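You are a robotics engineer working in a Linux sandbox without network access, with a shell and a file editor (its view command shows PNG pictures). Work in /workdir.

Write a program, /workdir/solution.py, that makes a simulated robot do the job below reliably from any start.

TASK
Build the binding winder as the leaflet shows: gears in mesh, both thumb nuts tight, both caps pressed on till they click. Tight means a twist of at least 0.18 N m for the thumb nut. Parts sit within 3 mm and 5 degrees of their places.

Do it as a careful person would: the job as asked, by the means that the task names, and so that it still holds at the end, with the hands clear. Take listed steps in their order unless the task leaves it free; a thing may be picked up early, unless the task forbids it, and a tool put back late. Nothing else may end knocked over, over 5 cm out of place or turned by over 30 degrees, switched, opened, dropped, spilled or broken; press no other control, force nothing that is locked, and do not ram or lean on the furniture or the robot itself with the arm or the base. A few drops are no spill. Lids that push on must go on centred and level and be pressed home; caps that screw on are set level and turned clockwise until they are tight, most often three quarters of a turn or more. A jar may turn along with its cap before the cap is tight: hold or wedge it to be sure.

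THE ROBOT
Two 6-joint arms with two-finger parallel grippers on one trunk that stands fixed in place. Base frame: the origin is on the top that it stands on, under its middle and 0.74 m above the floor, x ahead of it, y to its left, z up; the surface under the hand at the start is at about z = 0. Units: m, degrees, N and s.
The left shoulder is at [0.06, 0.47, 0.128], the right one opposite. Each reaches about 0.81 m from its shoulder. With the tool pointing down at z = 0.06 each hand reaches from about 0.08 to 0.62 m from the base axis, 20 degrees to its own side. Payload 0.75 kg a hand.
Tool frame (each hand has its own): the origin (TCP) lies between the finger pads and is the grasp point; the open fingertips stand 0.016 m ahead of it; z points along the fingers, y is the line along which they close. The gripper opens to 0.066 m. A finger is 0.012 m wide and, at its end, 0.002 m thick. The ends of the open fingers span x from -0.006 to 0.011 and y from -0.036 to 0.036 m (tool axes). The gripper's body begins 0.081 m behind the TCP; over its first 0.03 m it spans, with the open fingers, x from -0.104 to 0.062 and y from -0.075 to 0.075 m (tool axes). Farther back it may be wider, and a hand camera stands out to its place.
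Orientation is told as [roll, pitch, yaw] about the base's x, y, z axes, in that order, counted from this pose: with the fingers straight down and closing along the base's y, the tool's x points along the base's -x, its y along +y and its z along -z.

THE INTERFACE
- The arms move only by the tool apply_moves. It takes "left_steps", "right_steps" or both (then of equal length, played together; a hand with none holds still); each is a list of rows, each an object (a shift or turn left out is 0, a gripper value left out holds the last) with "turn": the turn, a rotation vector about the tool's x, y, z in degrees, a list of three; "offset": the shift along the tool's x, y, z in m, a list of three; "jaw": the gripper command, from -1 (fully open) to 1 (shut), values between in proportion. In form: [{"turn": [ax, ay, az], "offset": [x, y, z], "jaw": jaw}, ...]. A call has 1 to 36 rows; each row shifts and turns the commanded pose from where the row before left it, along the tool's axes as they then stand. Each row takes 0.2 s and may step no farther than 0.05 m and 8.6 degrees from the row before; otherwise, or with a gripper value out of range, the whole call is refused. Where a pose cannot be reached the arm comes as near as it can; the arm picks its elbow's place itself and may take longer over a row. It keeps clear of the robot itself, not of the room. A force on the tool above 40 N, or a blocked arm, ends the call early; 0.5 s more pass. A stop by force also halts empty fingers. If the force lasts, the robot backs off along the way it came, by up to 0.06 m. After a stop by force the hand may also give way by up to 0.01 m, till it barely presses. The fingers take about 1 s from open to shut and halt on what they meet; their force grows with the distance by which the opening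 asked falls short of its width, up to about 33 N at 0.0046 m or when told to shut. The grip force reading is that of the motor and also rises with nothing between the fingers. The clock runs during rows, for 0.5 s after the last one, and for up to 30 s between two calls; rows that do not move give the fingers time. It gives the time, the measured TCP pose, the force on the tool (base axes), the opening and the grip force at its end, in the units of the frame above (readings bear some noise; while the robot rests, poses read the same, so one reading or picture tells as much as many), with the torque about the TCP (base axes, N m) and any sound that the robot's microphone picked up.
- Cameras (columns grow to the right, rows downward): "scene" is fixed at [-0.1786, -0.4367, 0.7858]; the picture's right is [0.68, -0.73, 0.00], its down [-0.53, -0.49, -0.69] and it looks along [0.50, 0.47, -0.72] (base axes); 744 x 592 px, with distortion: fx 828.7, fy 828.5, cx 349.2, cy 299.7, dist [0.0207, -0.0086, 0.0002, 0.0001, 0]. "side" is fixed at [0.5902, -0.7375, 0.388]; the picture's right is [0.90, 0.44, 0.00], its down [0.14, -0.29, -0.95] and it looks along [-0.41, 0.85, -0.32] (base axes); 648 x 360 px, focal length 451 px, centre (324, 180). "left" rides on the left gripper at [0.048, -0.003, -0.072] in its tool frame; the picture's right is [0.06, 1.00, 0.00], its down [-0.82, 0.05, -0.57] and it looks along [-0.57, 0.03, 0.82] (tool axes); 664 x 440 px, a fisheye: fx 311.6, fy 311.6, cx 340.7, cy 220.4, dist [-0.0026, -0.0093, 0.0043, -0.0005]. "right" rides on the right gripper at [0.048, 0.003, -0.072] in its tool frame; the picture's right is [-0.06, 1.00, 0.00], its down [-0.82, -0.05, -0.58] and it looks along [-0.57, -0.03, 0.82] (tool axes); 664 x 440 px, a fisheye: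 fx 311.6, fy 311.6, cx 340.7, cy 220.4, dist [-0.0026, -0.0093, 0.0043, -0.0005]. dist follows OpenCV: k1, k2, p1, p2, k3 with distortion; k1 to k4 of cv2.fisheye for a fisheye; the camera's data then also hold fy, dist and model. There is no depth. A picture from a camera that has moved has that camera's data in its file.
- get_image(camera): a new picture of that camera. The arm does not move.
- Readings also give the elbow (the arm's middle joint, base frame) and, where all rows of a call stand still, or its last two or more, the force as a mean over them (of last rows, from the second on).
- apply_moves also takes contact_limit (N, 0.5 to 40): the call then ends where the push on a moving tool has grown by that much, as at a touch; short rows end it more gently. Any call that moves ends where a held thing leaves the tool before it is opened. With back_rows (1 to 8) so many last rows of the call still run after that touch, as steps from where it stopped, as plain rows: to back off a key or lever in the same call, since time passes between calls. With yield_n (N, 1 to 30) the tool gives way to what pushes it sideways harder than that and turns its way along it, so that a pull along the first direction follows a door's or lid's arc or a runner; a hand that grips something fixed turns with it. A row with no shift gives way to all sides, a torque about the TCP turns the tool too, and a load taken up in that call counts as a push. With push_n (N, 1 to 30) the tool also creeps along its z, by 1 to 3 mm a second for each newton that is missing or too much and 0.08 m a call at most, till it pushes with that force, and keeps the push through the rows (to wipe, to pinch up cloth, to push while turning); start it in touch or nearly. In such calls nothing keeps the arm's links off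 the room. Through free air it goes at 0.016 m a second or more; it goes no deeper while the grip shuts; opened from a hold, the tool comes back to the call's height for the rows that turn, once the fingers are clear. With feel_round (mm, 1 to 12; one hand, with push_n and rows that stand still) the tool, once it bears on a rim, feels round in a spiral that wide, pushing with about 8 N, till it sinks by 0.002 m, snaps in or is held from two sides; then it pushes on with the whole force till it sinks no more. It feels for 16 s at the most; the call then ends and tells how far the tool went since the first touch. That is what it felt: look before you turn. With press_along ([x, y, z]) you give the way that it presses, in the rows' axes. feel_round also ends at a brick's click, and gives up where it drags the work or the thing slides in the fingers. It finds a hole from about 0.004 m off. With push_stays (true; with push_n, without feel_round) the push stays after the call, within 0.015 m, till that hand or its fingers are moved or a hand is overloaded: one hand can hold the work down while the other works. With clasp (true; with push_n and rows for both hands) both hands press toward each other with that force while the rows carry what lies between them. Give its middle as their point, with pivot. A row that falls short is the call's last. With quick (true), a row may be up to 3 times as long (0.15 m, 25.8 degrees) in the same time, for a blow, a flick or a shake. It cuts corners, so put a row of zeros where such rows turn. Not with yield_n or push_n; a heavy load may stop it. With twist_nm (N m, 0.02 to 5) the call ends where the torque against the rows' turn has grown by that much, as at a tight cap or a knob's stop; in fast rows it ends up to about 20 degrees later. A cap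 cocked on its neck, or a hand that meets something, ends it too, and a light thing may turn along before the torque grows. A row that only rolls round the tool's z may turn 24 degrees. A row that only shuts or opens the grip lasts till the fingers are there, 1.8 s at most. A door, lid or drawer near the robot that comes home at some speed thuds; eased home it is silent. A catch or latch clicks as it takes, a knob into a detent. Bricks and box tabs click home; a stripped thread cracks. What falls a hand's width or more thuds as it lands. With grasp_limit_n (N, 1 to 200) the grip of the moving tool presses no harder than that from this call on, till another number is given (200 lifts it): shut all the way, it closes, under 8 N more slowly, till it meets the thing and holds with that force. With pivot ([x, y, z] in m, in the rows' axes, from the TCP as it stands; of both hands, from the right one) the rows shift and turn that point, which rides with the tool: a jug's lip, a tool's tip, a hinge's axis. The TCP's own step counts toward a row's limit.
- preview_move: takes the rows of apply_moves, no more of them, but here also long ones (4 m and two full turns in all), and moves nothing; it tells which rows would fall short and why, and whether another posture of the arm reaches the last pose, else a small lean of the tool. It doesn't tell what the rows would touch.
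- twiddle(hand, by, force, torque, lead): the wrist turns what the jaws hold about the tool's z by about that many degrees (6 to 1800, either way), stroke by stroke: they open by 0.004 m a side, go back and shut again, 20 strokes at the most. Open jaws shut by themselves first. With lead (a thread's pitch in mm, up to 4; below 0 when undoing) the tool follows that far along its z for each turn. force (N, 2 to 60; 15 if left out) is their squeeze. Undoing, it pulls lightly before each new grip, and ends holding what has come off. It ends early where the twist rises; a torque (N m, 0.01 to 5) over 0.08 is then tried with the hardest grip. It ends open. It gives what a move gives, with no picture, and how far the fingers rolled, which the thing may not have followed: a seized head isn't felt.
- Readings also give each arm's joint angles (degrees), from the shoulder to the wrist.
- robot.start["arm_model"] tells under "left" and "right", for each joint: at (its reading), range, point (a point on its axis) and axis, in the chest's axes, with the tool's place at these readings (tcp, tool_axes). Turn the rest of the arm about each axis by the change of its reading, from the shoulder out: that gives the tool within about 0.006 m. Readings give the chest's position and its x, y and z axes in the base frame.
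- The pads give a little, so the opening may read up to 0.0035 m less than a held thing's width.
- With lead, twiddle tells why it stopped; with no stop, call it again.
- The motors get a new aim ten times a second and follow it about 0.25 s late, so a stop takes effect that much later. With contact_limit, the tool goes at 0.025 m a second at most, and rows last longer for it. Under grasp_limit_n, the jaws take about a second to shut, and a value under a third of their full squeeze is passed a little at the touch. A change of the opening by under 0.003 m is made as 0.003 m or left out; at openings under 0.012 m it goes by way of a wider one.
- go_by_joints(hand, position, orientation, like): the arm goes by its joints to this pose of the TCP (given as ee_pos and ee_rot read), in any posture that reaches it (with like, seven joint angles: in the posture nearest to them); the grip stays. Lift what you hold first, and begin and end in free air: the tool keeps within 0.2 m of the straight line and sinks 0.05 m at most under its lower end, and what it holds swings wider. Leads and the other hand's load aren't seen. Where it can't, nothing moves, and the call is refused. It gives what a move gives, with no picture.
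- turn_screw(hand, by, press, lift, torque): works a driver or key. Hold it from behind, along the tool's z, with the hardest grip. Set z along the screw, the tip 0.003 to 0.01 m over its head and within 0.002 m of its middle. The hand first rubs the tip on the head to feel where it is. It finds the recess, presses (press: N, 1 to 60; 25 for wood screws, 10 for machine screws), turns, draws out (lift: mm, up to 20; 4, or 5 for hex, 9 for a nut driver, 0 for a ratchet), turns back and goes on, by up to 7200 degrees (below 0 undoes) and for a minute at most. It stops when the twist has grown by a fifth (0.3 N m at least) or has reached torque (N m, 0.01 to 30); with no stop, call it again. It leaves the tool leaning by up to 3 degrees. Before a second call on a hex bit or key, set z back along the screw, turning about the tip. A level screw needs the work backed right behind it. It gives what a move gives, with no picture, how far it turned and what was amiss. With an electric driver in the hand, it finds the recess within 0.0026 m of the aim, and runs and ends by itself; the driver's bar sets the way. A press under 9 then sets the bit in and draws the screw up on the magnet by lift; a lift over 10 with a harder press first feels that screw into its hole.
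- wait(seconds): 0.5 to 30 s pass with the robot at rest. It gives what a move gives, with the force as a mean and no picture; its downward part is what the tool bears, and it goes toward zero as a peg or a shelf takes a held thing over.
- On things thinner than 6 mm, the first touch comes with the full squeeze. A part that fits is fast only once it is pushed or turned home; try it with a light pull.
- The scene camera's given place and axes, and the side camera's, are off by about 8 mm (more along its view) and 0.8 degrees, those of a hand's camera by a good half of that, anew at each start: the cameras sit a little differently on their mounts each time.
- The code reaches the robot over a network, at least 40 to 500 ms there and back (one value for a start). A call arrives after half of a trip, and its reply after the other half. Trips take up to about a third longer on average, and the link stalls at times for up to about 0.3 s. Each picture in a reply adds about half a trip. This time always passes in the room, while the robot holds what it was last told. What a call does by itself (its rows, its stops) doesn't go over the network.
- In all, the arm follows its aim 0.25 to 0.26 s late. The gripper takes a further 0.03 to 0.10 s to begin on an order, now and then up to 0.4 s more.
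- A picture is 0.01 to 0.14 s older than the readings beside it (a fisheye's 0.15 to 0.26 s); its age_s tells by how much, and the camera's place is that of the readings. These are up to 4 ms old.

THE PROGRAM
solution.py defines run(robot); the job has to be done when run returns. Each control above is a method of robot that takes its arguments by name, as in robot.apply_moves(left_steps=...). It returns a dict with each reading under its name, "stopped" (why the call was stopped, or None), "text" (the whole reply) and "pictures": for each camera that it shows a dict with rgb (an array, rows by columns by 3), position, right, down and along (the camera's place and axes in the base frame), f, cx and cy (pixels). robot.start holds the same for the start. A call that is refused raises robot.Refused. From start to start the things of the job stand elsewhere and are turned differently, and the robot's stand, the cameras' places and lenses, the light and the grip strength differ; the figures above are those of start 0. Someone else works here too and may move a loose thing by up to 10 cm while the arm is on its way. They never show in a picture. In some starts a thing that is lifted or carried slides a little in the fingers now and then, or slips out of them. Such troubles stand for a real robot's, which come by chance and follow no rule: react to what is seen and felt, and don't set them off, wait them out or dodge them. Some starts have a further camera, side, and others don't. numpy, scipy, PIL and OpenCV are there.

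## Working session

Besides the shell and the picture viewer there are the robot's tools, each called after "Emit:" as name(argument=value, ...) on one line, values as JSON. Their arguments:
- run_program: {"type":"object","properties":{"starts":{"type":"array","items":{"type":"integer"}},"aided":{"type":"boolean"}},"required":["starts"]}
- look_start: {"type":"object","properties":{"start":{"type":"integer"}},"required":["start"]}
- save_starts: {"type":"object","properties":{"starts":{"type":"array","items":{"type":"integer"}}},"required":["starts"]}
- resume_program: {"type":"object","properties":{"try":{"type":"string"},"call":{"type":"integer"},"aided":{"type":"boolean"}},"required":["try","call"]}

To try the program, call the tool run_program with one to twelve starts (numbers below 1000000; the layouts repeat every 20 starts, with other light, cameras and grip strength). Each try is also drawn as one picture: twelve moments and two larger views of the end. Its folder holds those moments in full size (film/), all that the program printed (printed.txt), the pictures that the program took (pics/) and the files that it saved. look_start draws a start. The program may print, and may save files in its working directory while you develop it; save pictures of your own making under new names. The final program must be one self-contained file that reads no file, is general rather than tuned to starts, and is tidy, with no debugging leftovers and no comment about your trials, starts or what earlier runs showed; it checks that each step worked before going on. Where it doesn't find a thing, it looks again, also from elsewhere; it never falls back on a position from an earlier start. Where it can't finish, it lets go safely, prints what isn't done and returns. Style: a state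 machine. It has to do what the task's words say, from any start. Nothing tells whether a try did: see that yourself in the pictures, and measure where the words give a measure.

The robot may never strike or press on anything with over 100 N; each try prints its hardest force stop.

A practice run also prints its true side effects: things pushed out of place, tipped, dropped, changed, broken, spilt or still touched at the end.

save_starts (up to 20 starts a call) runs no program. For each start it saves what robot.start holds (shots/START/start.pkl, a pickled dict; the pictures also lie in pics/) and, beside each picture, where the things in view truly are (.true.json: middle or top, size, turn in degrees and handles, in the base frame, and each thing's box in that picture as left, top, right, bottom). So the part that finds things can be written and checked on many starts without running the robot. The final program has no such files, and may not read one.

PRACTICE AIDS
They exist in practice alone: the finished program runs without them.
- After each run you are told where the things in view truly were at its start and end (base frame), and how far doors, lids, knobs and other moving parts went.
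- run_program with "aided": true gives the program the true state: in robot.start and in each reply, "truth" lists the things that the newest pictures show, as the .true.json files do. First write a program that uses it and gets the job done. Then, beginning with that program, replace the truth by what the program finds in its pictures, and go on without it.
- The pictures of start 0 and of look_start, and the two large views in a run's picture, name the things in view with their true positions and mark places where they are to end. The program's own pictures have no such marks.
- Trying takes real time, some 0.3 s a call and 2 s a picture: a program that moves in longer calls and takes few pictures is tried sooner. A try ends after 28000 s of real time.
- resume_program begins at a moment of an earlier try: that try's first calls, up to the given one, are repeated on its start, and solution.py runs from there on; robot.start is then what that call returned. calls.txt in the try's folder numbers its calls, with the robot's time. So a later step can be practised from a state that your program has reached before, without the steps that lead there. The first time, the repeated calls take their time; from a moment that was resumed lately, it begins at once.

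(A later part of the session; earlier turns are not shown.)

```bash
cd /workdir; cat src/67_search.py src/70_plan.py
```

```text
# ---------------------------------------------------------------- finding the parts

class Finder:
    """Spots a part by a painted circle seen from above, then lays its whole shape on the pictures."""
    CELL = 2 * MM

    def __init__(self, scene):
        self.scene = scene

    def hints(self, part, view):
        """Scores and pixels of the likeliest places of the part's mark."""
        across, along = np.arange(-0.3, 0.24, self.CELL), span(0.52, self.CELL)
        cells = np.stack(np.broadcast_arrays(across[:, None], along, part.mark[2] + part.raised[0] + 9 * MM), -1)
        places = apply(self.scene.board.pose, cells)
        pixels = view.pixels(places)
        sight = view.pose[:3, 3] - places
        seen = np.float32(view.within(view.free, pixels) & (unit(sight)[..., 2] > 0.5) & (norm(sight) < 0.45))
        edginess, paint = (view.sample(image, pixels) * seen for image in (view.edginess(), view.paint(part.paint)))

        def round_about(values, radius):
            steps = span(radius + 2 * self.CELL, self.CELL)
            ring = ramp(np.abs(np.hypot(steps[:, None], steps) - radius), self.CELL, 0)
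            return cv2.filter2D(values, -1, np.float32(ring / ring.sum()))
        rim, inside = part.mark_radii
        score = round_about(edginess, rim) * round_about(paint, inside) * (1 - 0.8 * round_about(edginess, rim + 7 * MM))
        peaks = (score == cv2.dilate(score, np.ones((11, 11), np.uint8))) & (score > 0.08)
        peaks[peaks] = self.scene.unhidden(places[peaks] + UP * 4 * MM, view.pose[:3, 3], part, self.scene.base)
        return sorted(zip(score[peaks], map(tuple, pixels[peaks])), reverse=True)[:4]

    def supports(self, part, place):
        """The planes that a part near this place may rest on: the board, the table, both at the board's rim,
        or a large flat thing."""
        board, half = self.scene.board.pose, BOARD.prisms[0].half
        local = apply(inv(board), place)[:2]
        side = np.argmax(np.abs(local) - half)
        beyond, out = abs(local[side]) - half[side], np.eye(3)[side] * np.sign(local[side])
        planes = [board @ shift(UP * (BOARD.height + rise)) for rise in part.raised if beyond < 20 * MM]
        if beyond > part.mark_radii[0] - 12 * MM:
            planes.append(board)
        if -20 * MM - part.solid.reach + part.mark_radii[0] < beyond < part.solid.reach + 12 * MM:
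            rim = board @ shift(out * half[side] + UP * BOARD.height)
            planes += list(rim @ spin(np.cross(UP, out), np.array([10, 15, 20, 26, 32]) * DEG))
        for thing in self.scene.known(part):
            slab = thing.solid.prisms[0]
            if slab.reach > 0.1 and slab.outside(apply(inv(thing.pose), place)[:2]) < 20 * MM:
                planes.append(thing.pose @ shift(UP * slab.z1))
        base = self.scene.base.pose
        if norm(apply(inv(base), place)[:2] - part.seat[:2]) < 50 * MM:
            planes += [base @ shift(UP * (part.seat[2] + height)) for height in part.stops()]
        return planes

    def settled(self, part, T):
        """The pose laid flat on the level support that it nearly rests on, if there is one."""
        for plane in self.supports(part, apply(T, part.mark)):
            if tilt_of(plane) < DEG and tilt_of(T) < 5 * DEG and abs(plane[2, 3] - T[2, 3]) < 1.5 * MM:
                return upright((*T[:2, 3], plane[2, 3]), yaw_of(T))
        return T

    def best_guess(self, part, view, starts, reach, ways=None):
        """The best of these poses, each shifted about along two ways, or else on its support."""
        offsets = lattice(span(reach, 1.5 * MM), span(reach, 1.5 * MM))
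        offsets = shift(offsets[np.argsort(norm(offsets))] @ (starts[0, :3, :2] if ways is None else ways).T)
        blur = np.clip(round(0.6 * MM * view.focal[0] / norm((view.pose - starts[0])[:3, 3])), 1, 2)
        best, most = None, -np.inf
        for start in starts:
            edges = part.solid.edges(apply(inv(start), view.pose[:3, 3]))
            scores = view.match(edges, inv(view.pose) @ offsets @ start, blur)
            if scores.max() > most:
                best, most = offsets[np.argmax(scores)] @ start, scores.max()
        return best

    def fit(self, part, views, guess, prior=None, reaches=(6, 3, 2)):
        """Fits the part to the views; notes how well its paint shows in the first, and how much of it does."""
        if prior is None:
            prior = stiffness((0.2, 0.2, 4), (4, 4, 0.3)) if tilt_of(guess) < 3 * DEG else stiffness(3, (4, 4, 1.5))
        source = self.scene.in_sight(part, guess)
        fit = Fit([(view, view.pose, source) for view in views], guess, prior, reaches)
        view = views[0]
        pixels = view.pixels(apply(fit.pose, part.mark + circle(part.mark_radii[1])))
        fit.paint = np.mean(view.sample(view.paint(part.paint), pixels[view.within(view.free, pixels)]).tolist() or 0)
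        fit.shown = fit.count / len(part.solid.edges(apply(inv(fit.pose), view.pose[:3, 3])))
        fit.worth = fit.hits.sum() / (fit.count + 10) - 0.02 * (tilt_of(fit.pose) > 3 * DEG)
        return fit

    def examine(self, part, view, pixel):
        """Fits the part with its mark at this pixel, on each support."""
        for plane in self.supports(part, view.on_level(pixel, part.mark[2] + 9 * MM)):
            camera = inv(plane) @ view.pose
            ray = camera[:3, :3] @ view.rays(pixel)
            mark = camera[:3, 3] + ray * (part.mark[2] - camera[2, 3]) / ray[2]
            starts = plane @ upright(mark, np.array(part.trial_yaws)) @ shift(-part.mark)
            yield self.fit(part, [view], self.best_guess(part, view, starts, 3 * MM))

    @staticmethod
    def showing(views, T):
        return [view for view in views
                if view.within(view.free, view.pixels(T[:3, 3])) and norm((view.pose - T)[:3, 3]) < 0.42]

    def vacant(self, part, T):
        """Whether the part would find room at this pose."""
        return self.scene.clearance(apply(T, circle(5 * MM, 4) + UP * 6 * MM), part, self.scene.leaflet) > 2 * MM

    def find(self, part, views):
        """Looks for a part in these views, and notes its pose if it is there."""
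        hints = [(score, pixel, number) for number, view in enumerate(views) for score, pixel in self.hints(part, view)]
        found = []
        for _, pixel, number in sorted(hints, reverse=True)[:12]:
            view = views[number]
            fits = [fit for fit in self.examine(part, view, np.array(pixel))
                    if fit.share > 0.55 and fit.paint > 0.5 and fit.shown > 0.5 and self.vacant(part, fit.pose)]
            for fit in sorted(fits, key=lambda fit: -fit.worth)[:3]:
                others = [other for other in self.showing(views, fit.pose) if other is not view]
                found.append(self.fit(part, [view] + others, fit.pose))
                say("  candidate", fit.pose[:3, 3] / MM, tilt_of(fit.pose) / DEG, "%.2f %.2f" % (fit.share, found[-1].worth), len(others))
            if sum(fit.worth > 0.65 for fit in found) > 2:
                break
        best = max(found, key=lambda fit: fit.worth, default=None)
        if best is None or best.worth < 0.5:
            return False
        part.put(self.settled(part, best.pose))
        self.vote(part, self.showing(views, best.pose))
        return True

    def follow(self, part, view, reach):
        """Refits a part that should lie within reach of where it was; tells whether it does."""
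        starts = part.pose @ spin(UP, np.array(part.near_yaws))
        fit = max((self.fit(part, [view], guess) for guess in (part.pose, self.best_guess(part, view, starts, reach))),
                  key=lambda fit: fit.worth)
        say("follow %.2f %.1f" % (fit.share, fit.paint), fit.count, nudge_of(inv(part.pose) @ fit.pose) / spreads(1, 1))
        return self.accept(part, fit, part.carrier)

    @staticmethod
    def accept(part, fit, carrier):
        believable = fit.worth > (0.52 if part.paint == "white" else 0.42) and fit.paint > 0.4
        if believable:
            part.put(fit.pose, carrier)
        return believable

    def follow_held(self, part, view):
        """Refits a part in the fingers, where it may have slid and swung."""
        hand, was = part.carrier.pose, part.pose
        firm, loose = stiffness((part.sway, part.sway, 3), (1.5, 1.5, 0.3)), stiffness(4, 3)
        fits = [self.fit(part, [view], was, firm, (5, 3, 2)), self.fit(part, [view], was, loose, (12, 6, 3, 2))]
        if max(fit.worth for fit in fits) < 0.6:
            swung = hand @ shift(FINGERTIP) @ spin(Y, span(24, 6) * DEG) @ shift(-FINGERTIP) @ part.local
            fits.append(self.fit(part, [view], self.best_guess(part, view, swung, 12 * MM, hand[:3, ::2][:, :2]), loose))
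        fits[0].worth += 0.05
        fit = max(fits, key=lambda fit: fit.worth)
        say("held", *("%.2f" % f.worth for f in fits), "p%.1f" % fit.paint, nudge_of(inv(hand) @ fit.pose @ inv(part.local))[:3] / DEG, (inv(hand) @ fit.pose - part.local)[:3, 3] / MM)
        return self.accept(part, fit, part.carrier)

    def follow_seated(self, part, view):
        """Refits a part on its pin, at each height at which it may have come to rest."""
        base = self.scene.base
        yaw = yaw_of(inv(base.pose) @ part.pose)
        starts = [base.pose @ upright(part.seat + UP * height, yaw) for height in part.stops()]
        fits = [self.fit(part, [view], start, stiffness((part.sway, part.sway, 4), (0.2, 0.2, 2))) for start in starts]
        fit = max(fits, key=lambda fit: fit.worth)
        say("on pin", *("%.2f" % f.worth for f in fits), "p%.1f" % fit.paint)
        return self.accept(part, fit, base) and part.over_seat(base)

    def follow_turn(self, part, view):
        """Keeps a seated part's yaw up to date, for the gears turn when they are touched."""
        if len(part.trial_yaws) > 1 and not isinstance(part, Plate) and norm((view.pose - part.pose)[:3, 3]) < 0.2:
            prior = stiffness((0.01, 0.01, 4), (0.3, 0.3, 0.01))
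            fit = max((self.fit(part, [view], start, prior, (4, 2)) for start in part.pose @ spin(UP, np.array(part.near_yaws))),
                      key=lambda fit: fit.worth)
            if fit.worth > 0.5:
                say("  turned", part.name, yaw_of(inv(part.pose) @ fit.pose) / DEG, "%.2f" % fit.worth) if abs(yaw_of(inv(part.pose) @ fit.pose)) > 1.5 * DEG else 0
                part.put(part.pose @ spin(UP, yaw_of(inv(part.pose) @ fit.pose)), part.carrier)

    def vote(self, thing, views):
        """Decides between turns that look alike but for one telltale feature."""
        if thing.telltale is None or not views:
            return
        poses, scores = thing.pose @ spin(UP, np.array(thing.lookalikes)), []
        for T in poses:
            sight = self.scene.in_sight(thing, T, thing.telltale)
            fit = Fit([(view, view.pose, sight) for view in views], T, stiffness(0.1, 0.1), (2,))
            scores.append(np.sum(fit.merit / (1 + (fit.miss / 0.7) ** 2)) / (fit.count + 5))
        say("vote", thing.name, np.array(scores) * 10)
        scores[0] += 0.02
        thing.put(poses[np.argmax(scores)], thing.carrier)


# ---------------------------------------------------------------- planning

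class Move(typing.NamedTuple):
    """An arm, its tool's pose in the part's frame, and where the part is to go."""
    arm: Arm
    grasp: np.ndarray
    goal: np.ndarray
    to_seat: bool


class Planner:
    HOVER = 45 * MM

    def __init__(self, scene, arms):
        self.scene, self.arms = scene, arms
        self.shunned = []

    def effort(self, arm, tools):
        """Grows as the arm comes to be stretched or twisted; endless where it cannot work or lift."""
        q = arm.calibration.joints(tools) / DEG
        cost = (np.maximum(55 - q[..., 2], 0) / 15) ** 2 + (q[..., 3] / 50) ** 2 + (q[..., 5] / 130) ** 2
        able = (arm.room(tools) > 2 * DEG) & (arm.room(shift(UP * self.HOVER) @ tools) > 0)
        for other, tool in self.shunned:
            if other is arm:
                offset = nudge_of(inv(tool) @ tools)
                able &= (norm(offset[..., :3]) > 22 * DEG) | (norm(offset[..., 3:]) > 20 * MM)
        return np.where(able, cost, np.inf)

    def crowding(self, part, place, grasp):
        """Grows as the open hand comes near other things when it takes or leaves the part at this place."""
        hand = apply(place @ grasp, hand_points(part.opening()))
        free = [self.scene.clearance(hand + place[:3, 2] * up * MM, part) for up in (3, 12, 25, 45)]
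        if min(free) < 1.5 * MM:
            return np.inf
        return (max(12 * MM - min(free[1:]), 0) / (4 * MM)) ** 2 + 30 * (min(free) < 4.2 * MM)

    def best_goal(self, arm, part, grasp, goals, bound=np.inf):
        """The goal that is easiest with this grasp, and its cost, if that is below the bound."""
        best, efforts = None, 2 * self.effort(arm, goals @ grasp)
        for choice in np.argsort(efforts):
            if efforts[choice] >= bound:
                break
            cost = efforts[choice] + self.crowding(part, goals[choice], grasp)
            if cost < bound:
                best, bound = goals[choice], cost
        return best, bound

    def leg(self, part, start, goals, to_seat):
        """The easiest way to take the part from one place to one of the goals with a single grasp."""
        grasps, leans = part.grasps(part.leans)
        best, least = None, np.inf
        for arm in self.arms:
            takings = (leans / (15 * DEG)) ** 2 + self.effort(arm, start @ grasps)
            hopes = takings + 2 * self.effort(arm, goals @ grasps[:, None]).min(1)
            for index in np.argsort(hopes):
                if hopes[index] >= least:
                    break
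                taking = takings[index] + self.crowding(part, start, grasps[index])
                if taking < least:
                    goal, cost = self.best_goal(arm, part, grasps[index], goals, least - taking)
                    if goal is not None:
                        best, least = Move(arm, grasps[index], goal, to_seat), taking + cost
        return best, least

    def spots(self, part, nearness):
        """Upright poses at free places on the board, the nearest places first."""
        places = apply(self.scene.board.pose, lattice(span(120, 15), span(330, 30), (12,)) * MM)
        ring = circle(part.solid.reach + 12 * MM)
        outline = np.vstack([ring, ring / 2, np.zeros(3)]) + UP * 11 * MM
        for place in places[np.argsort(nearness(places))]:
            if self.scene.clearance(outline + place, part) > 10 * MM:
                yield upright(place, np.arange(12) * np.pi / 6)

    def route(self, part):
        """The next move: straight to the seat where that is easy, else to a spot where it can be taken anew."""
        def reach_of_both(places):
            return np.max([norm((places - arm.chain.points[1])[:, :2]) for arm in self.arms], 0)
        seats = part.seats(self.scene.base)
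        best, least = self.leg(part, part.pose, seats, True)
        if least < 10:
            return best
        for spot in itertools.islice(self.spots(part, reach_of_both), 0, 18, 3):
            first, cost = self.leg(part, part.pose, spot, False)
            if first and cost + 5 < least:
                cost += 5 + self.leg(part, first.goal, seats, True)[1]
                if cost < least:
                    best, least = first, cost
        if best is None:
            raise Trouble(f"found no way to bring the {part.name} to its place")
        return best

    def nearby_spot(self, arm):
        """A free place where the arm can put down what it holds."""
        part = arm.load
        for spot in itertools.islice(self.spots(part, lambda places: norm(places - part.pose[:3, 3])), 60):
            goal = self.best_goal(arm, part, inv(part.local), spot, 8)[0]
            if goal is not None:
                return goal
        raise Trouble(f"found no place to put the {part.name} down")

    def from_above(self, part):
        """The arm and the grasp that best work on a seated part with the fingers straight down."""
        grasps = part.grasps((0,))[0]
        seat = self.scene.base.pose @ shift(part.seat)
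        costs = np.array([self.effort(arm, seat @ grasps) for arm in self.arms])
        if np.isinf(costs.min()):
            raise Trouble(f"cannot get at the {part.name} from above")
        arm, index = np.unravel_index(np.argmin(costs), costs.shape)
        return self.arms[arm], seat @ grasps[index]

    def way(self, arm, goal, gap):
        """Tool poses up, across and down to a goal. A load goes as low as is safe, an empty hand above all parts."""
        start, load = arm.tool, arm.load
        points = hand_points(gap)
        lowest = min(start[2, 3], goal[2, 3])
        if load:
            points = np.vstack([points, apply(load.local, load.corners())])
        elif norm((goal - start)[:2, 3]) > 40 * MM:
            lowest = max(lowest, 0.11)
        paths = [np.concatenate([[start], across]) for across in (arm.sweep(start, goal), arm.swing(start, goal))]
        for margin, level, path in itertools.product((14 * MM, 6 * MM), np.arange(lowest, 0.26, 12 * MM), paths):
            path = arm.raised(path, level)
            dense = np.linspace(apply(path[:-1], points), apply(path[1:], points), 3)
            if arm.room(path).min() > -2 * DEG and self.scene.clearance(dense, load) > margin:
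                return np.concatenate([arm.line(start, path[0], 15 * MM), path[1:], arm.line(path[-1], goal, 15 * MM)])
        raise Trouble(f"found no free way for the {arm.side} hand")

    def permitted(self, arm, part, tool):
        """Whether the arm can come down to this pose; if not, it is shunned from now on."""
        try:
            hover = shift(UP * self.HOVER) @ tool
            if arm.allowed(np.concatenate([self.way(arm, hover, part.opening()), arm.line(hover, tool, 5 * MM)])):
                return True
        except Trouble as trouble:
            say("  shunned:", trouble)
        self.shunned.append((arm, tool))
        return False
```

```bash
cd /workdir; cat src/80_skills.py src/90_job.py
```

```text
# ---------------------------------------------------------------- skills

def hand_at(x, y, z, yaw=0, lean=0):
    return upright((x, y, z), yaw * DEG) @ spin(Y, lean * DEG) @ pose(FINGERS_DOWN)


class Worker:
    """Looks at, takes, carries and fits the parts with two arms, one at a time."""
    PARKING = {"left": hand_at(0.39, 0.36, 0.19, -15), "right": hand_at(0.39, -0.34, 0.19, 15)}
    STROKE = 160 * DEG
    TIGHT = 0.18

    def __init__(self, robot, parts):
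        self.parts = parts
        self.scene = Scene(parts)
        self.finder = Finder(self.scene)
        self.arms = [Arm(robot, side) for side in self.PARKING]
        self.planner = Planner(self.scene, self.arms)

    # ------------------------------------------------------------ getting about

    def look(self, arm):
        """Takes a picture, and brings the arm's calibration and the winder's pose up to date."""
        view = arm.picture()
        if self.scene.orient(arm, view) or len(arm.calibration.sightings) > 3:
            self.scene.track_base(view)
            for part in self.parts:
                if part.carrier is self.scene.base:
                    self.finder.follow_turn(part, view)
        return view

    def park(self, arm):
        goal = self.PARKING[arm.side]
        if norm((arm.tool - goal)[:3, 3]) > 50 * MM:
            arm.go(self.planner.way(arm, goal, arm.gap) if self.scene.mapped else arm.sweep(arm.tool, goal))

    def make_room(self, arm):
        for other in self.arms:
            if other is not arm:
                self.park(other)

    def travel(self, arm, goal, gap=None):
        self.make_room(arm)
        poses = self.planner.way(arm, goal, max(gap or 0, arm.gap)) if self.scene.mapped else arm.sweep(arm.tool, goal)
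        if not arm.allowed(poses):
            raise Trouble(f"the {arm.side} arm would meet the robot on that way")
        arm.go(poses, gap=gap)

    def rise(self, arm, height):
        """Goes straight up, as far as the arm can."""
        arm.move(arm.raised(arm.tool[None], arm.tool[2, 3] + height)[0], pace=10 * MM)

    def back_off(self, arm):
        """After a setback: forgets a load that is gone, opens fingers that grip something fixed, and gains height."""
        arm.pause()
        if arm.load and not arm.holds():
            arm.load.forget()
            arm.load = None
        if arm.holds() and not arm.load:
            arm.grip(arm.gap + 12 * MM)
        if self.scene.mapped and arm.tool[2, 3] < 0.14:
            self.rise(arm, 35 * MM)

    # ------------------------------------------------------------ taking and leaving

    def spot_again(self, arm, part, reach):
        view, was = self.look(arm), part.pose
        if not self.finder.follow(part, view, reach) or norm((part.pose - was)[:3, 3]) > 5 * MM:
            raise Trouble(f"the {part.name} is not where it was")

    def take(self, arm, part, grasp):
        above = shift(UP * part.headroom()) @ grasp
        self.travel(arm, part.pose @ above, part.opening())
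        self.spot_again(arm, part, 9 * MM)
        arm.go(np.vstack([arm.line(arm.tool, part.pose @ above, 5 * MM),
                          arm.line(part.pose @ above, part.pose @ grasp, 10 * MM)]))
        self.spot_again(arm, part, 3 * MM)
        arm.settle(part.pose @ grasp, sideways=0.8 * MM, upward=MM, twist=1.5 * DEG)
        in_hand = inv(arm.tool) @ part.pose
        arm.grip(0)
        say("grip", arm.gap / MM)
        if abs(arm.gap - part.width + MM) > 3.5 * MM:
            arm.grip(part.opening())
            raise Trouble(f"the fingers did not get the {part.name}")
        arm.load, part.carrier, part.local = part, arm, in_hand
        arm.move(shift(UP * 12 * MM) @ arm.tool, pace=5 * MM)
        self.finder.vote(part, [self.check_load(arm)])

    def check_load(self, arm):
        """Sees how the part lies in the fingers now."""
        part = arm.load
        if not arm.holds():
            raise Trouble(f"the {part.name} has slipped out of the {arm.side} hand")
        view = self.look(arm)
        if not self.finder.follow_held(part, view):
            raise Trouble(f"the {part.name} has shifted in the {arm.side} hand")
        return view

    def let_go(self, arm, carrier=None):
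        part, arm.load = arm.load, None
        part.put(part.pose, carrier)
        arm.grip(part.opening())
        self.rise(arm, part.headroom())

    def lower(self, arm, level, push=7 * MM):
        """Lets the load straight down to a level, in stages, or until something holds it up against an aim that
        lies `push` below it. Gives the height that is left."""
        part, extra = arm.load, 0.5 * MM
        while extra < push and not arm.clicked:
            left = part.pose[2, 3] - level
            if left < 0.6 * MM:
                break
            depth = min(left + extra, max(push, 7 * MM))
            arm.move(upright(part.pose[:3, 3] - UP * depth, yaw_of(part.pose)) @ inv(part.local), pace=3 * MM, free=False)
            say("  lower", left / MM, depth / MM, (part.pose[2, 3] - level) / MM, np.array(arm.reply[arm.side + "_wrist_force"]))
            if part.pose[2, 3] - level > left - 0.3 * depth:
                extra += 2.5 * MM if depth < push else push / 2
        return part.pose[2, 3] - level

    def put_down(self, arm, place):
        part = arm.load
        self.travel(arm, shift(UP * 25 * MM) @ place @ inv(part.local))
        self.finder.follow_held(part, self.look(arm))
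        self.lower(arm, place[2, 3] - MM, 4 * MM)
        self.let_go(arm)
        part.put(upright((*part.pose[:2, 3], place[2, 3]), yaw_of(part.pose)))

    # ------------------------------------------------------------ fitting

    def hold_at(self, part, height, offset=np.eye(4)):
        """The tool's pose that has the part so high above its seat."""
        return shift(UP * height) @ part.nearest_seat(self.scene.base) @ offset @ inv(part.local)

    def slip_over(self, arm, gate, offset):
        """Aims from just above a pin and sinks the part onto it."""
        part = arm.load
        arm.move(self.hold_at(part, gate + 5 * MM), pace=4 * MM)
        self.check_load(arm)
        if not self.scene.base_seen:
            raise Trouble("the base is not where it was")
        foot = part.local[:3, 3]
        arm.settle(shift(-2.5 * MM * arm.sinking_way(foot)) @ self.hold_at(part, gate, offset), foot,
                   sideways=part.aim, twist=part.twist)
        say("aimed", self.seat_error(part))
        arm.sink(foot, part.height(self.scene.base) - gate + 3 * MM, free=False)

    def turn_to_mesh(self, arm, gate, offset):
        """Turns a gear on its axle, just above its mate's teeth."""
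        part, base = arm.load, self.scene.base
        self.lower(arm, base.pose[2, 3] + part.seat[2] + gate + 4 * MM)
        place = part.pose[:3, 3] + UP * (gate + 3 * MM - part.height(base))
        arm.move(upright(place, yaw_of(part.nearest_seat(base) @ offset)) @ inv(part.local), pace=2 * MM, free=False)
        say("meshing", self.seat_error(part))

    def mount(self, arm):
        """Brings the load to its seat, or as far down as it goes without being screwed."""
        part, base = arm.load, self.scene.base
        seat = self.planner.best_goal(arm, part, inv(part.local), part.seats(base))[0]
        if seat is None:
            raise Trouble(f"the {part.name} cannot be fitted with this grasp")
        self.travel(arm, shift(UP * (part.gates[0] + 18 * MM)) @ seat @ inv(part.local))
        view = self.check_load(arm)
        if part.mate:
            self.finder.vote(part.mate, [view])
        arm.clicked, level = False, seat[2, 3]
        for number, gate in enumerate(part.gates):
            for offset in part.offsets(number):
                (self.turn_to_mesh if number else self.slip_over)(arm, gate, offset)
                left = self.lower(arm, level + gate - 3 * MM, 5.5 * MM)
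                say("gate", gate / MM, self.seat_error(part))
                if left < 1.2 * MM or arm.clicked:
                    break
            else:
                raise Trouble(f"the {part.name} does not slip onto its place")
        left = self.lower(arm, level + part.rest, part.push)
        say("seated", self.seat_error(part), arm.clicked)
        part.fastened = arm.clicked
        if left > 2.5 * MM and not isinstance(part, Cap):
            raise Trouble(f"the {part.name} does not go down")

    def seat_error(self, part): return nudge_of(inv(part.nearest_seat(self.scene.base)) @ part.pose) / spreads(1, 1)  # say(

    # ------------------------------------------------------------ fastening

    def tighten(self, nut):
        """Screws a nut down, stroke by stroke, until it is tight."""
        arm, tool = self.planner.from_above(nut)
        base, height = self.scene.base, nut.height(self.scene.base)
        self.travel(arm, shift(UP * (height + 30 * MM)) @ tool, nut.width + 11 * MM)
        idle = [0.05]
        for stroke in range(11):
            arm.roll(-self.STROKE - arm.rolled, 23 * DEG)
            if stroke % 2 == 0:
                self.look(arm)
            place = apply(base.pose, nut.seat + UP * (height + nut.tips))
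            arm.settle(upright(place, yaw_of(arm.tool @ pose(FINGERS_DOWN))) @ pose(FINGERS_DOWN) @ shift(-nut.pinch),
                       nut.pinch, sideways=0.8 * MM, upward=1.5 * MM, twist=5 * DEG)
            arm.grip(0)
            if abs(arm.gap - nut.width + MM) > 3.5 * MM:
                arm.grip(nut.opening())
                raise Trouble(f"the fingers did not get the {nut.name}")
            begun, near = arm.q[5], height < 1.4 * MM
            stopped = arm.roll(self.STROKE - arm.rolled, (5 if near else 15) * DEG, twist_nm=0.12 if near else 0.2)
            height = max(height - nut.LEAD * abs(arm.q[5] - begun) / (2 * np.pi), 0)
            say("stroke", abs(arm.q[5] - begun) / DEG, height / MM, arm.twist * 100, arm.gap / MM, bool(stopped), (apply(arm.tool, nut.pinch) - place) / MM)
            if stopped:
                nut.fastened = self.pull_tight(arm, np.median(idle))
            else:
                idle.append(arm.twist)
            arm.grip(nut.width + 11 * MM)
            if nut.fastened:
                break
        self.rise(arm, nut.headroom())
        return arm

    def pull_tight(self, arm, idle):
        """Turns on in small steps; tells whether the twist, less that of turning freely, is safely above tight."""
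        twists = [0.0]
        while len(twists) < 16 and arm.rolled < self.STROKE + 8 * DEG:
            arm.roll(2.5 * DEG, 1.25 * DEG)
            twists.append(arm.twist - idle)
            say("  pull", twists[-1] * 100, arm.q[5] / DEG)
            if min(twists[-2:]) > 1.35 * self.TIGHT:
                return True
        return len(twists) == 16 and np.mean(twists[-6:]) > 1.1 * self.TIGHT

    def press(self, cap):
        """Pushes a cap that sits on its peg home with the shut fingers."""
        arm, tool = self.planner.from_above(cap)
        top = cap.height(self.scene.base) + cap.solid.height - cap.tips
        self.travel(arm, shift(UP * (top + 20 * MM)) @ tool, 0)
        arm.settle(shift(UP * (top + 3 * MM)) @ tool)
        arm.clicked = False
        for depth in np.arange(4, 12, 1.5) * MM:
            arm.move(shift(-UP * depth) @ arm.tool, pace=3 * MM, free=False)
            if arm.clicked:
                break
        cap.fastened = arm.clicked
        self.rise(arm, 45 * MM)
        return arm


# ---------------------------------------------------------------- the job

class Job:
    """A state machine: each state is a method that does its step and returns the next state."""
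    VIEWPOINTS = {"left": ((0.28, 0.08, 0.19, 0, 0), (0.42, 0.2, 0.16, 10, 10), (0.40, 0.40, 0.16, -30, 15),
                           (0.22, 0.36, 0.15, 0, 35), (0.2, 0.16, 0.17, -20, 25)),
                  "right": ((0.28, -0.05, 0.19, 0, 0), (0.42, -0.1, 0.16, -10, 10), (0.42, -0.27, 0.16, 30, 15),
                            (0.22, -0.24, 0.15, 0, 30), (0.21, -0.04, 0.16, 20, 25))}
    PATIENCE = 8

    def __init__(self, robot):
        self.robot = robot
        self.parts = kit()
        self.worker = Worker(robot, self.parts)
        self.scene, self.finder, self.planner = self.worker.scene, self.worker.finder, self.worker.planner
        self.arm = self.worker.arms[0]
        self.part = self.move = None
        self.setbacks = self.misfits = 0

    def run(self):
        state = self.survey
        while state:
            say("==", state.__name__, self.part and self.part.name, self.arm.reply["clock"])
            try:
                state = state()
            except (Trouble, self.robot.Refused, np.linalg.LinAlgError) as trouble:
                print(f"{state.__name__}: {trouble}")
                say("TROUBLE", trouble)
                self.setbacks += 1
                state = self.recover if self.setbacks <= self.PATIENCE else self.finish

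    def viewpoints(self, turned=0):
        """Arms with poses from which their cameras cover the board and the table round it."""
        return [(arm, hand_at(x, y, z + abs(turned) / 2000, yaw + turned, lean)) for arm in self.worker.arms
                for x, y, z, yaw, lean in self.VIEWPOINTS[arm.side] if not arm.load]

    def views_from(self, viewpoints):
        for arm, tool in viewpoints:
            try:
                self.worker.travel(arm, tool, WIDE_OPEN)
            except Stopped:
                raise
            except Trouble as trouble:
                say("no view", trouble)
                continue
            self.arm = arm
            view = self.worker.look(arm)
            if view.oriented:
                yield view

    def survey(self):
        """Finds the board, the base and the parts, and calibrates both arms on the way."""
        arms = self.worker.arms
        for arm in arms:
            arm.find_mount(self.robot.start["pictures"][arm.side])
        views = list(self.views_from(self.viewpoints(15 * self.setbacks * (-1) ** self.setbacks)))
        if min(len(arm.calibration.sightings) for arm in arms) < 3:
            raise Trouble("the board and the base were not seen well enough")
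        self.scene.complete(arms, views)
        self.finder.vote(self.scene.base, views)
        for part in self.parts:
            self.finder.find(part, views)
        return self.choose

    def choose(self):
        """Takes up the next part in the leaflet's order, once all parts have been found."""
        self.setbacks = self.misfits = 0
        self.planner.shunned = []
        self.part = next((part for part in self.parts if part.pose is None), None)
        if self.part:
            return self.search
        plate, nuts = self.parts[3], [part for part in self.parts if isinstance(part, Nut)]
        if not plate.done:
            self.scene.sticks.put(plate.pose if self.scene.sticks.pose is None else self.scene.sticks.pose)
            places = sorted((nut.pose for nut in nuts), key=lambda T: (inv(self.scene.base.pose) @ T)[1, 3])
            for nut, place in zip(nuts, places):
                nut.put(place)
        self.part = next((part for part in self.parts if not part.done), None)
        return self.plan if self.part else self.finish

    def search(self):
        """Looks for the part, and for the base if that has gone, first near where they were."""
        part, held = self.part, self.part.carrier in self.worker.arms
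        near = self.scene.base.pose if held or part.last_seen is None else part.last_seen
        if not held:
            part.forget()
        views = []
        for turned in (0, 40, -40):
            viewpoints = sorted(self.viewpoints(turned), key=lambda pair: norm((pair[1] - near)[:2, 3]) + 0.08 * (pair[0] is not self.arm))
            for view in self.views_from(viewpoints):
                views.append(view)
                if not held:
                    self.finder.find(part, views)
                if part.pose is not None and not self.scene.base_lost and (held or len(self.finder.showing(views, part.pose)) > 1):
                    return self.mount if held else self.check if part.over_seat(self.scene.base) else self.resume
        raise Trouble(f"the {'base' if self.scene.base_lost else part.name} was not found")

    def resume(self):
        turn_has_come = all(part.done for part in self.parts[:self.parts.index(self.part)])
        return self.plan if turn_has_come and all(part.pose is not None for part in self.parts) else self.choose

    def plan(self):
        part = self.part
        for _ in range(25):
            move = self.move = self.planner.route(part)
            say(move.arm.side, move.to_seat, "lean", np.degrees(np.arccos(-move.grasp[2, 2])), "at", part.pose[:3, 3] / MM, tilt_of(part.pose) / DEG, "yaw", yaw_of(part.pose @ move.grasp @ pose(FINGERS_DOWN)) / DEG, yaw_of(move.goal @ move.grasp @ pose(FINGERS_DOWN)) / DEG)
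            self.worker.make_room(move.arm)
            if all(self.planner.permitted(move.arm, part, place @ move.grasp) for place in (part.pose, move.goal)):
                return self.pick
        raise Trouble(f"the arms cannot get at the {part.name}")

    def pick(self):
        self.arm, self.misfits = self.move.arm, 0
        self.worker.take(self.arm, self.part, self.move.grasp)
        return self.mount if self.move.to_seat else self.hand_over

    def hand_over(self):
        """Leaves the part where it can be taken better."""
        arm, part = self.arm, self.part
        goals = self.move.goal @ spin(UP, span(90, 15) * DEG)
        goal = self.planner.best_goal(arm, part, inv(part.local), goals[np.argsort(np.abs(span(90, 15)))][:3])[0]
        self.worker.put_down(arm, self.planner.nearby_spot(arm) if goal is None else goal)
        return self.plan

    def put_aside(self):
        self.worker.put_down(self.arm, self.planner.nearby_spot(self.arm))
        return self.search

    def mount(self):
        self.arm = self.part.carrier
        self.misfits += 1
        self.worker.mount(self.arm)
        self.worker.let_go(self.arm, self.scene.base)
        return self.check

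    def check(self):
        """Sees how the part sits on its pin."""
        part, base = self.part, self.scene.base
        if norm((self.arm.tool - part.pose)[:2, 3]) > 60 * MM:
            self.arm, tool = self.planner.from_above(part)
            self.worker.travel(self.arm, shift(UP * (part.height(base) + part.headroom())) @ tool)
        if not self.finder.follow_seated(part, self.worker.look(self.arm)):
            raise Trouble(f"the {part.name} is not on its pin")
        height, tilt = part.height(base), tilt_of(part.pose)
        say("check", self.worker.seat_error(part), part.fastened)
        if height < 1.6 * MM and tilt < 3 * DEG and (part.fastened or not part.needs_fastening):
            part.put(base.pose @ upright(part.seat, yaw_of(inv(base.pose) @ part.pose)), base)
            part.done = True
            return self.choose
        if part.needs_fastening and height < part.gates[0] - 1.5 * MM:
            return self.fasten
        self.setbacks += 1
        return self.plan if self.setbacks <= self.PATIENCE else self.finish

    def fasten(self):
        self.setbacks += 1
        if self.setbacks > self.PATIENCE:
            return self.finish
        self.part.fastened = False
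        self.arm = (self.worker.tighten if isinstance(self.part, Nut) else self.worker.press)(self.part)
        return self.check

    def recover(self):
        """Gets the hands clear of the work and goes on from how things stand."""
        for arm in self.worker.arms:
            self.worker.back_off(arm)
        if not self.scene.mapped:
            return self.survey
        if self.part.carrier not in self.worker.arms or self.scene.base_lost:
            return self.search
        self.arm = self.part.carrier
        return self.mount if self.misfits < 2 and self.move.to_seat else self.put_aside

    def finish(self):
        """Puts down what is still held, takes the hands away and tells what is not done."""
        for arm in self.worker.arms:
            for step in (self.worker.back_off, self.put_away, self.worker.park):
                try:
                    step(arm)
                except (Trouble, self.robot.Refused) as trouble:
                    print(f"finish: {trouble}")
        left = [part.name for part in self.parts if not part.done]
        print("Not done: " + ", ".join(left) if left else "The winder is built.")

    def put_away(self, arm):
        if arm.load:
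            self.worker.put_down(arm, self.planner.nearby_spot(arm))


def run(robot):
    Job(robot).run()
```

```bash
cd /workdir; cat dv/x3.py dv/x4.py dv/dbg.py dv/rec.py; cat dev.py; cat ln.sh sm.sh build.sh; ls runs | tail -20
```

```text
def extra(r): return {k:v for k,v in r.items() if not k.startswith(('left','right','chest','clock','pictures','text','truth','hardest','stops')) and v is not None}
def exp(R):
    W=Worker(R);survey(W);S=W.scene;seed(S,W.parts,all_truth(R))
    for p in W.parts:
        say('=====',p.name);a=None
        try:
            while True:
                m=W.planner.route(p);a=m.arm;say(a.side,m.to_seat,'lean',np.degrees(np.arccos(-m.grasp[2,2])),'yaw',yaw_of(p.pose@m.grasp@pose(FINGERS_DOWN))/DEG,yaw_of(m.goal@m.grasp@pose(FINGERS_DOWN))/DEG)
                W.take(m,p)
                if m.to_seat:break
                W.put_down(a,m.goal)
            W.insert(a,m.goal);F=lambda k='_wrist_force':a.reply[a.side+k]
            if isinstance(p,Nut):
                a.move(W.hold_at(p,.004),pace=2*MM,free=False);say('on thread',W.seat_error(p),F());T=p.pose;tot=0
                for k in range(12):
                    q0=a.q[5];st=a.roll(1,15*DEG,twist_nm=.22);tot+=abs(a.q[5]-q0)/DEG;say('stroke',tot,st and st[:90],np.array(F('_torque'))*100,F(),(a.tool[:3,3]-T[:3,3])/MM,a.gap/MM,extra({**a.reply,'stopped':None}))
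                    if st:break
                    a.grip(.036);a.roll(-1,23*DEG);a.sink(FINGERTIP,min(.001,max(0.0001,a.tool[2,3]-.0155-.004-.0603)));a.grip(0)
                    if k%3==0:W.check_load(a);say('h',W.seat_error(p))
                if p.seat[1]<0:
                    for k in range(7):
                        q0=a.q[5];a.play([{'turn':[0,0,1.5]}]*2+[{}]*3);say('more',(a.q[5]-q0)/DEG,np.array(F('_torque'))*100,extra(a.reply))
                    a.forget_aim()
                W.check_load(a);say('h',W.seat_error(p));W.let_go(a)
            elif isinstance(p,Cap):
                for h in(3,1,-1,-3,-5):
                    a.move(W.hold_at(p,h*MM),pace=2*MM,free=False);say('down',h,W.seat_error(p),F(),extra(a.reply))
                    if extra(a.reply):break
                W.check_load(a);say('h',W.seat_error(p));W.let_go(a)
            else:
                a.move(W.hold_at(p,-.002),pace=3*MM,free=False);say('seated',W.seat_error(p),F(),extra(a.reply));W.let_go(a)
            W.withdraw(a,p);p.resting=upright(apply(S.base.pose,p.seat),yaw_of(p.pose));S.refit(p,W.look(a),.002);say('end',W.seat_error(p))
        except Trouble as e:
            say('TROUBLE',e)
            if a:
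                if a.load:W.let_go(a)
                W.withdraw(a,p)
    for a in W.arms:W.park(a);say('sag',a.sag/DEG)
def exp(R):
    import re
    out=[]
    for side,s in(('right',-1),('left',1)):
        arm=Arm(R,side)
        arm.go(arm.sweep(arm.tool,hand_at(.32,.2*s,.16,-45*s)))
        for y,z,yaw,tilt in itertools.product((.22,.12,.04,-.04,-.12),(.04,.13),(-45,0,45,90,135,180),(-14,0,14)):
            if side=='left' and (z>.1 or tilt>0): continue
            P=np.array([shift((x,y*s,z))@spin(Y,tilt*DEG)@hand_at(0,0,0,-yaw*s) for x in np.arange(.28,.05,-.008)])
            q=arm.chain.inverse(P[0])
            if np.isnan(q).any() or arm.chain.room(q)<0: continue
            lead=arm.chain.forward(arm.aim+np.linspace(0,1,5)[:,None]*(q-arm.aim))
            C=np.concatenate([lead,P[1:]])
            rows=[{"turn":(x[:3]/DEG).tolist(),"offset":x[3:].tolist()} for x in nudge_of(inv(C[:-1])@C[1:])]
            try:r=R.preview_move(**{side+'_steps':rows})
            except R.Refused as e: say('refused',e);continue
            m=re.search(r'\(row (\d+): ([^;]*)',r['text'])
            out.append((side,C,int(m.group(1)) if m else None,m.group(2) if m else None))
        arm.go(arm.sweep(arm.tool,Worker.PARKING[side]))
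    R.notes=out
LINES=[]
def say(*w): LINES.append('%d '%(len(RR.log)-1)+' '.join(('%.1f'%x if isinstance(x,float) else str(np.round(x,1)) if isinstance(x,np.ndarray) else str(x)) for x in w))
def exp(R): Job(R).run()
def run(robot):
    global RR
    RR=R=Rec(robot)
    try: exp(R)
    except Exception: say(traceback.format_exc());print('CRASH',traceback.format_exc()[-300:])
    open('lines.txt','w').write('\n'.join(LINES));R.save()

# ======== dev harness
import pickle, time, traceback
np.set_printoptions(precision=2, suppress=True, linewidth=200)
def six(T): x=nudge_of(T); return np.r_[x[:3]/DEG,x[3:]/MM]
def pack(r):
    r=dict(r)
    if r.get('pictures'): r['pictures']={c:dict(p,rgb=cv2.imencode('.png',p['rgb'])[1].tobytes()) for c,p in r['pictures'].items()}
    return r
class Rec:
    def __init__(s,robot):
        s._r=robot;s.start=robot.start;s.Refused=robot.Refused;s.log=[('start',{},pack(robot.start))];s.truth={};s.notes=[];s.t={}
        s.see(robot.start)
    def see(s,r):
        for t in r.get('truth') or []: s.truth[(t['name'],round(t['centre'][1],1) if t['name']=='thumb nut' and 0 else 0)]=t
        if r.get('truth'): s.last_truth=r['truth']
    def __getattr__(s,name):
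        f=getattr(s._r,name)
        def g(**kw):
            t=time.time();r=f(**kw);a=s.t.setdefault(name,[0,0.]);a[0]+=1;a[1]+=time.time()-t
            s.log.append((name,kw,pack(r)));s.see(r);return r
        return g
    def save(s):
        pickle.dump(dict(log=s.log,notes=s.notes),open('log.pkl','wb'))
        print('calls',{k:(a,round(b)) for k,(a,b) in s.t.items()},'cpu %.0f'%time.process_time())
import glob,pickle,sys,time,json
for _f in sorted(glob.glob('/workdir/src/*.py')): exec(compile(open(_f).read(),_f,'exec'))
from mont import mont
np.set_printoptions(precision=2,suppress=True,linewidth=200)
def rpy2R(r): return Rotation.from_euler('xyz',r,degrees=True).as_matrix()@FINGERS_DOWN
def six(T): x=nudge_of(T); return np.r_[x[:3]/DEG,x[3:]/MM]
def draw(view,edges_cam,im=None,k=1,col=(255,0,255),crop=None):
    if im is None: im=cv2.resize(view.rgb[...,::-1].astype(np.uint8),None,fx=k,fy=k,interpolation=cv2.INTER_CUBIC)
    px,n=view.trace(edges_cam)
    for p,q in zip(px,n):
        if not view.within(view.clear,p): continue
        t=q[::-1]*(1,-1)*0.5
        a=((p+.5-t)*k-.5)*16;b=((p+.5+t)*k-.5)*16
        cv2.line(im,tuple(a.astype(int)),tuple(b.astype(int)),col if view.within(view.free,p) else (120,120,120),1,cv2.LINE_AA,4)
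    return im
def plot(series,w=600,h=330,title=''):
    im=np.full((h,w,3),255,np.uint8);A=np.vstack([np.c_[x,y] for x,y in series]);lo=A.min(0);hi=A.max(0)+1e-9
    for (x,y),c in zip(series,[(200,0,0),(0,0,220),(0,150,0),(0,0,0),(200,0,200),(0,160,200)]*9):
        P=np.int32(np.c_[40+(np.array(x)-lo[0])/(hi[0]-lo[0])*(w-50),h-20-(np.array(y)-lo[1])/(hi[1]-lo[1])*(h-40)])
        cv2.polylines(im,[P],False,c,1,cv2.LINE_AA);[cv2.circle(im,tuple(map(int,p)),2,c,-1) for p in P]
    for t,p in((f'{hi[1]:.2f}',(0,28)),(f'{lo[1]:.2f}',(0,h-20)),(f'{lo[0]:.2f}',(40,h-4)),(f'{hi[0]:.2f}',(w-60,h-4)),(title,(200,12))):cv2.putText(im,t,p,0,.42,(0,0,0),1,cv2.LINE_AA)
    return im
def load(run):
    f=glob.glob(f'/workdir/runs/{run}*/log.pkl') if not str(run).startswith('/') else [run]
    D=pickle.load(open(f[0],'rb'))
    return D
def unpack(r):
    r=dict(r)
    if r.get('pictures'): r['pictures']={c:dict(p,rgb=cv2.imdecode(np.frombuffer(p['rgb'],np.uint8),1)) for c,p in r['pictures'].items()}
    return r
def readpose(r,side): return pose(rpy2R(r[side+'_ee_rot']),r[side+'_ee_pos'])
def joint_log(D,side):
    st=D['log'][0][2];ch=Chain(st['arm_model'][side],frame(st['chest axes'],st['chest position']));C=readpose(st,side);out=[]
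    for i,(n,kw,r) in enumerate(D['log']):
        if n=='apply_moves' and side+'_steps' in kw:
            for row in kw[side+'_steps']: C=C@pose(turn(np.array(row.get('turn',[0,0,0]))*DEG),row.get('offset',[0,0,0]))
            out.append((i,len(kw[side+'_steps']),ch.inverse(C)/DEG,ch.inverse(readpose(r,side))/DEG,r))
    return out
class Halt(BaseException): pass
def replay(run,upto,patch=None):
    """re-executes that run's own solution.py on its logged replies, up to (and including) call `upto`; gives its globals and Worker"""
    import gc,os
    folder=glob.glob(f'/workdir/runs/{run}*')[0];D=pickle.load(open(folder+'/log.pkl','rb'));G={'__name__':'old'}
    exec(compile(open(folder+'/solution.py').read(),'old','exec'),G);G['pack']=lambda r:r
    class Rb:
        class Refused(Exception):pass
        start=unpack(D['log'][0][2]);i=0
        def __getattr__(s,n):
            def f(**kw):
                s.i+=1
                if s.i>upto or s.i>=len(D['log']): raise Halt
                assert D['log'][s.i][0]==n,(s.i,n,D['log'][s.i][0]);return unpack(D['log'][s.i][2])
            return f
    views={};pic=G['Arm'].picture;rb=Rb()
    def picture(a): v=pic(a);views[rb.i]=v;return v
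    G['Arm'].picture=picture;G['RR']=R=G['Rec'](rb)
    if patch:patch(G)
    J=G['Job'](R)
    try:J.run()
    except Halt:pass
    return G,J,views,D
def crop(G,W,v,things,k=3,c=None,w=220,h=147):
    im=None
    for t,col in things: im=draw(v,t.edges(v.pose[:3,3]).moved(inv(v.pose)),im,k,col)
    p=v.pixels(c).astype(int);x=np.clip(p[0]-w//2,0,664-w);y=np.clip(p[1]-h//2,0,440-h);return im[y*k:(y+h)*k,x*k:(x+w)*k]

def tr(D,i,name):
    "newest truth entries of that name at call i"
    for k in range(i,-1,-1):
        T=[t for t in D['log'][k][2].get('truth') or [] if t['name']==name]
        if T:return [(np.round(np.array(t['centre'])*1000).astype(int).tolist(),t['yaw'],t['tilt']) for t in T]
#!/bin/bash
sed -e 's/  */ /g; s/\[ /[/g; s/\. / /g; s/ \]/]/g; s/\.\]/]/g; s/-0 /0 /g; s/ True$//; s/ {}//' /workdir/runs/$1*/lines.txt | cut -c1-${2:-260}
#!/bin/bash
# sm.sh run from to [exclude regex]
/workdir/ln.sh $1 150 | awk -v a=$2 -v b=$3 '$1>=a && $1<=b' | grep -Ev "${4:-candidate|follow|lower| base 0| base 1|held|turned|vote|== choose|== resume}" | sed 's/ False$/ F/' | paste -sd'|' | sed 's/|\([0-9]*\) == /\n\1 /g' | cut -c1-${5:-1100}
#!/bin/bash
# usage: build.sh [extra dev files...]
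cd /workdir; cat src/*.py "$@" > solution.py; python3 -m py_compile solution.py && wc -l solution.py
006_start0
007_start1
007_start2
007_start3
007_start4
008_start1
008_start2
009_start2
010_start2
010_start4
011_start22
011_start23
011_start24
011_start25
011_start27
011_start30
012_start0
013_start0
013_start1
014_start0
```

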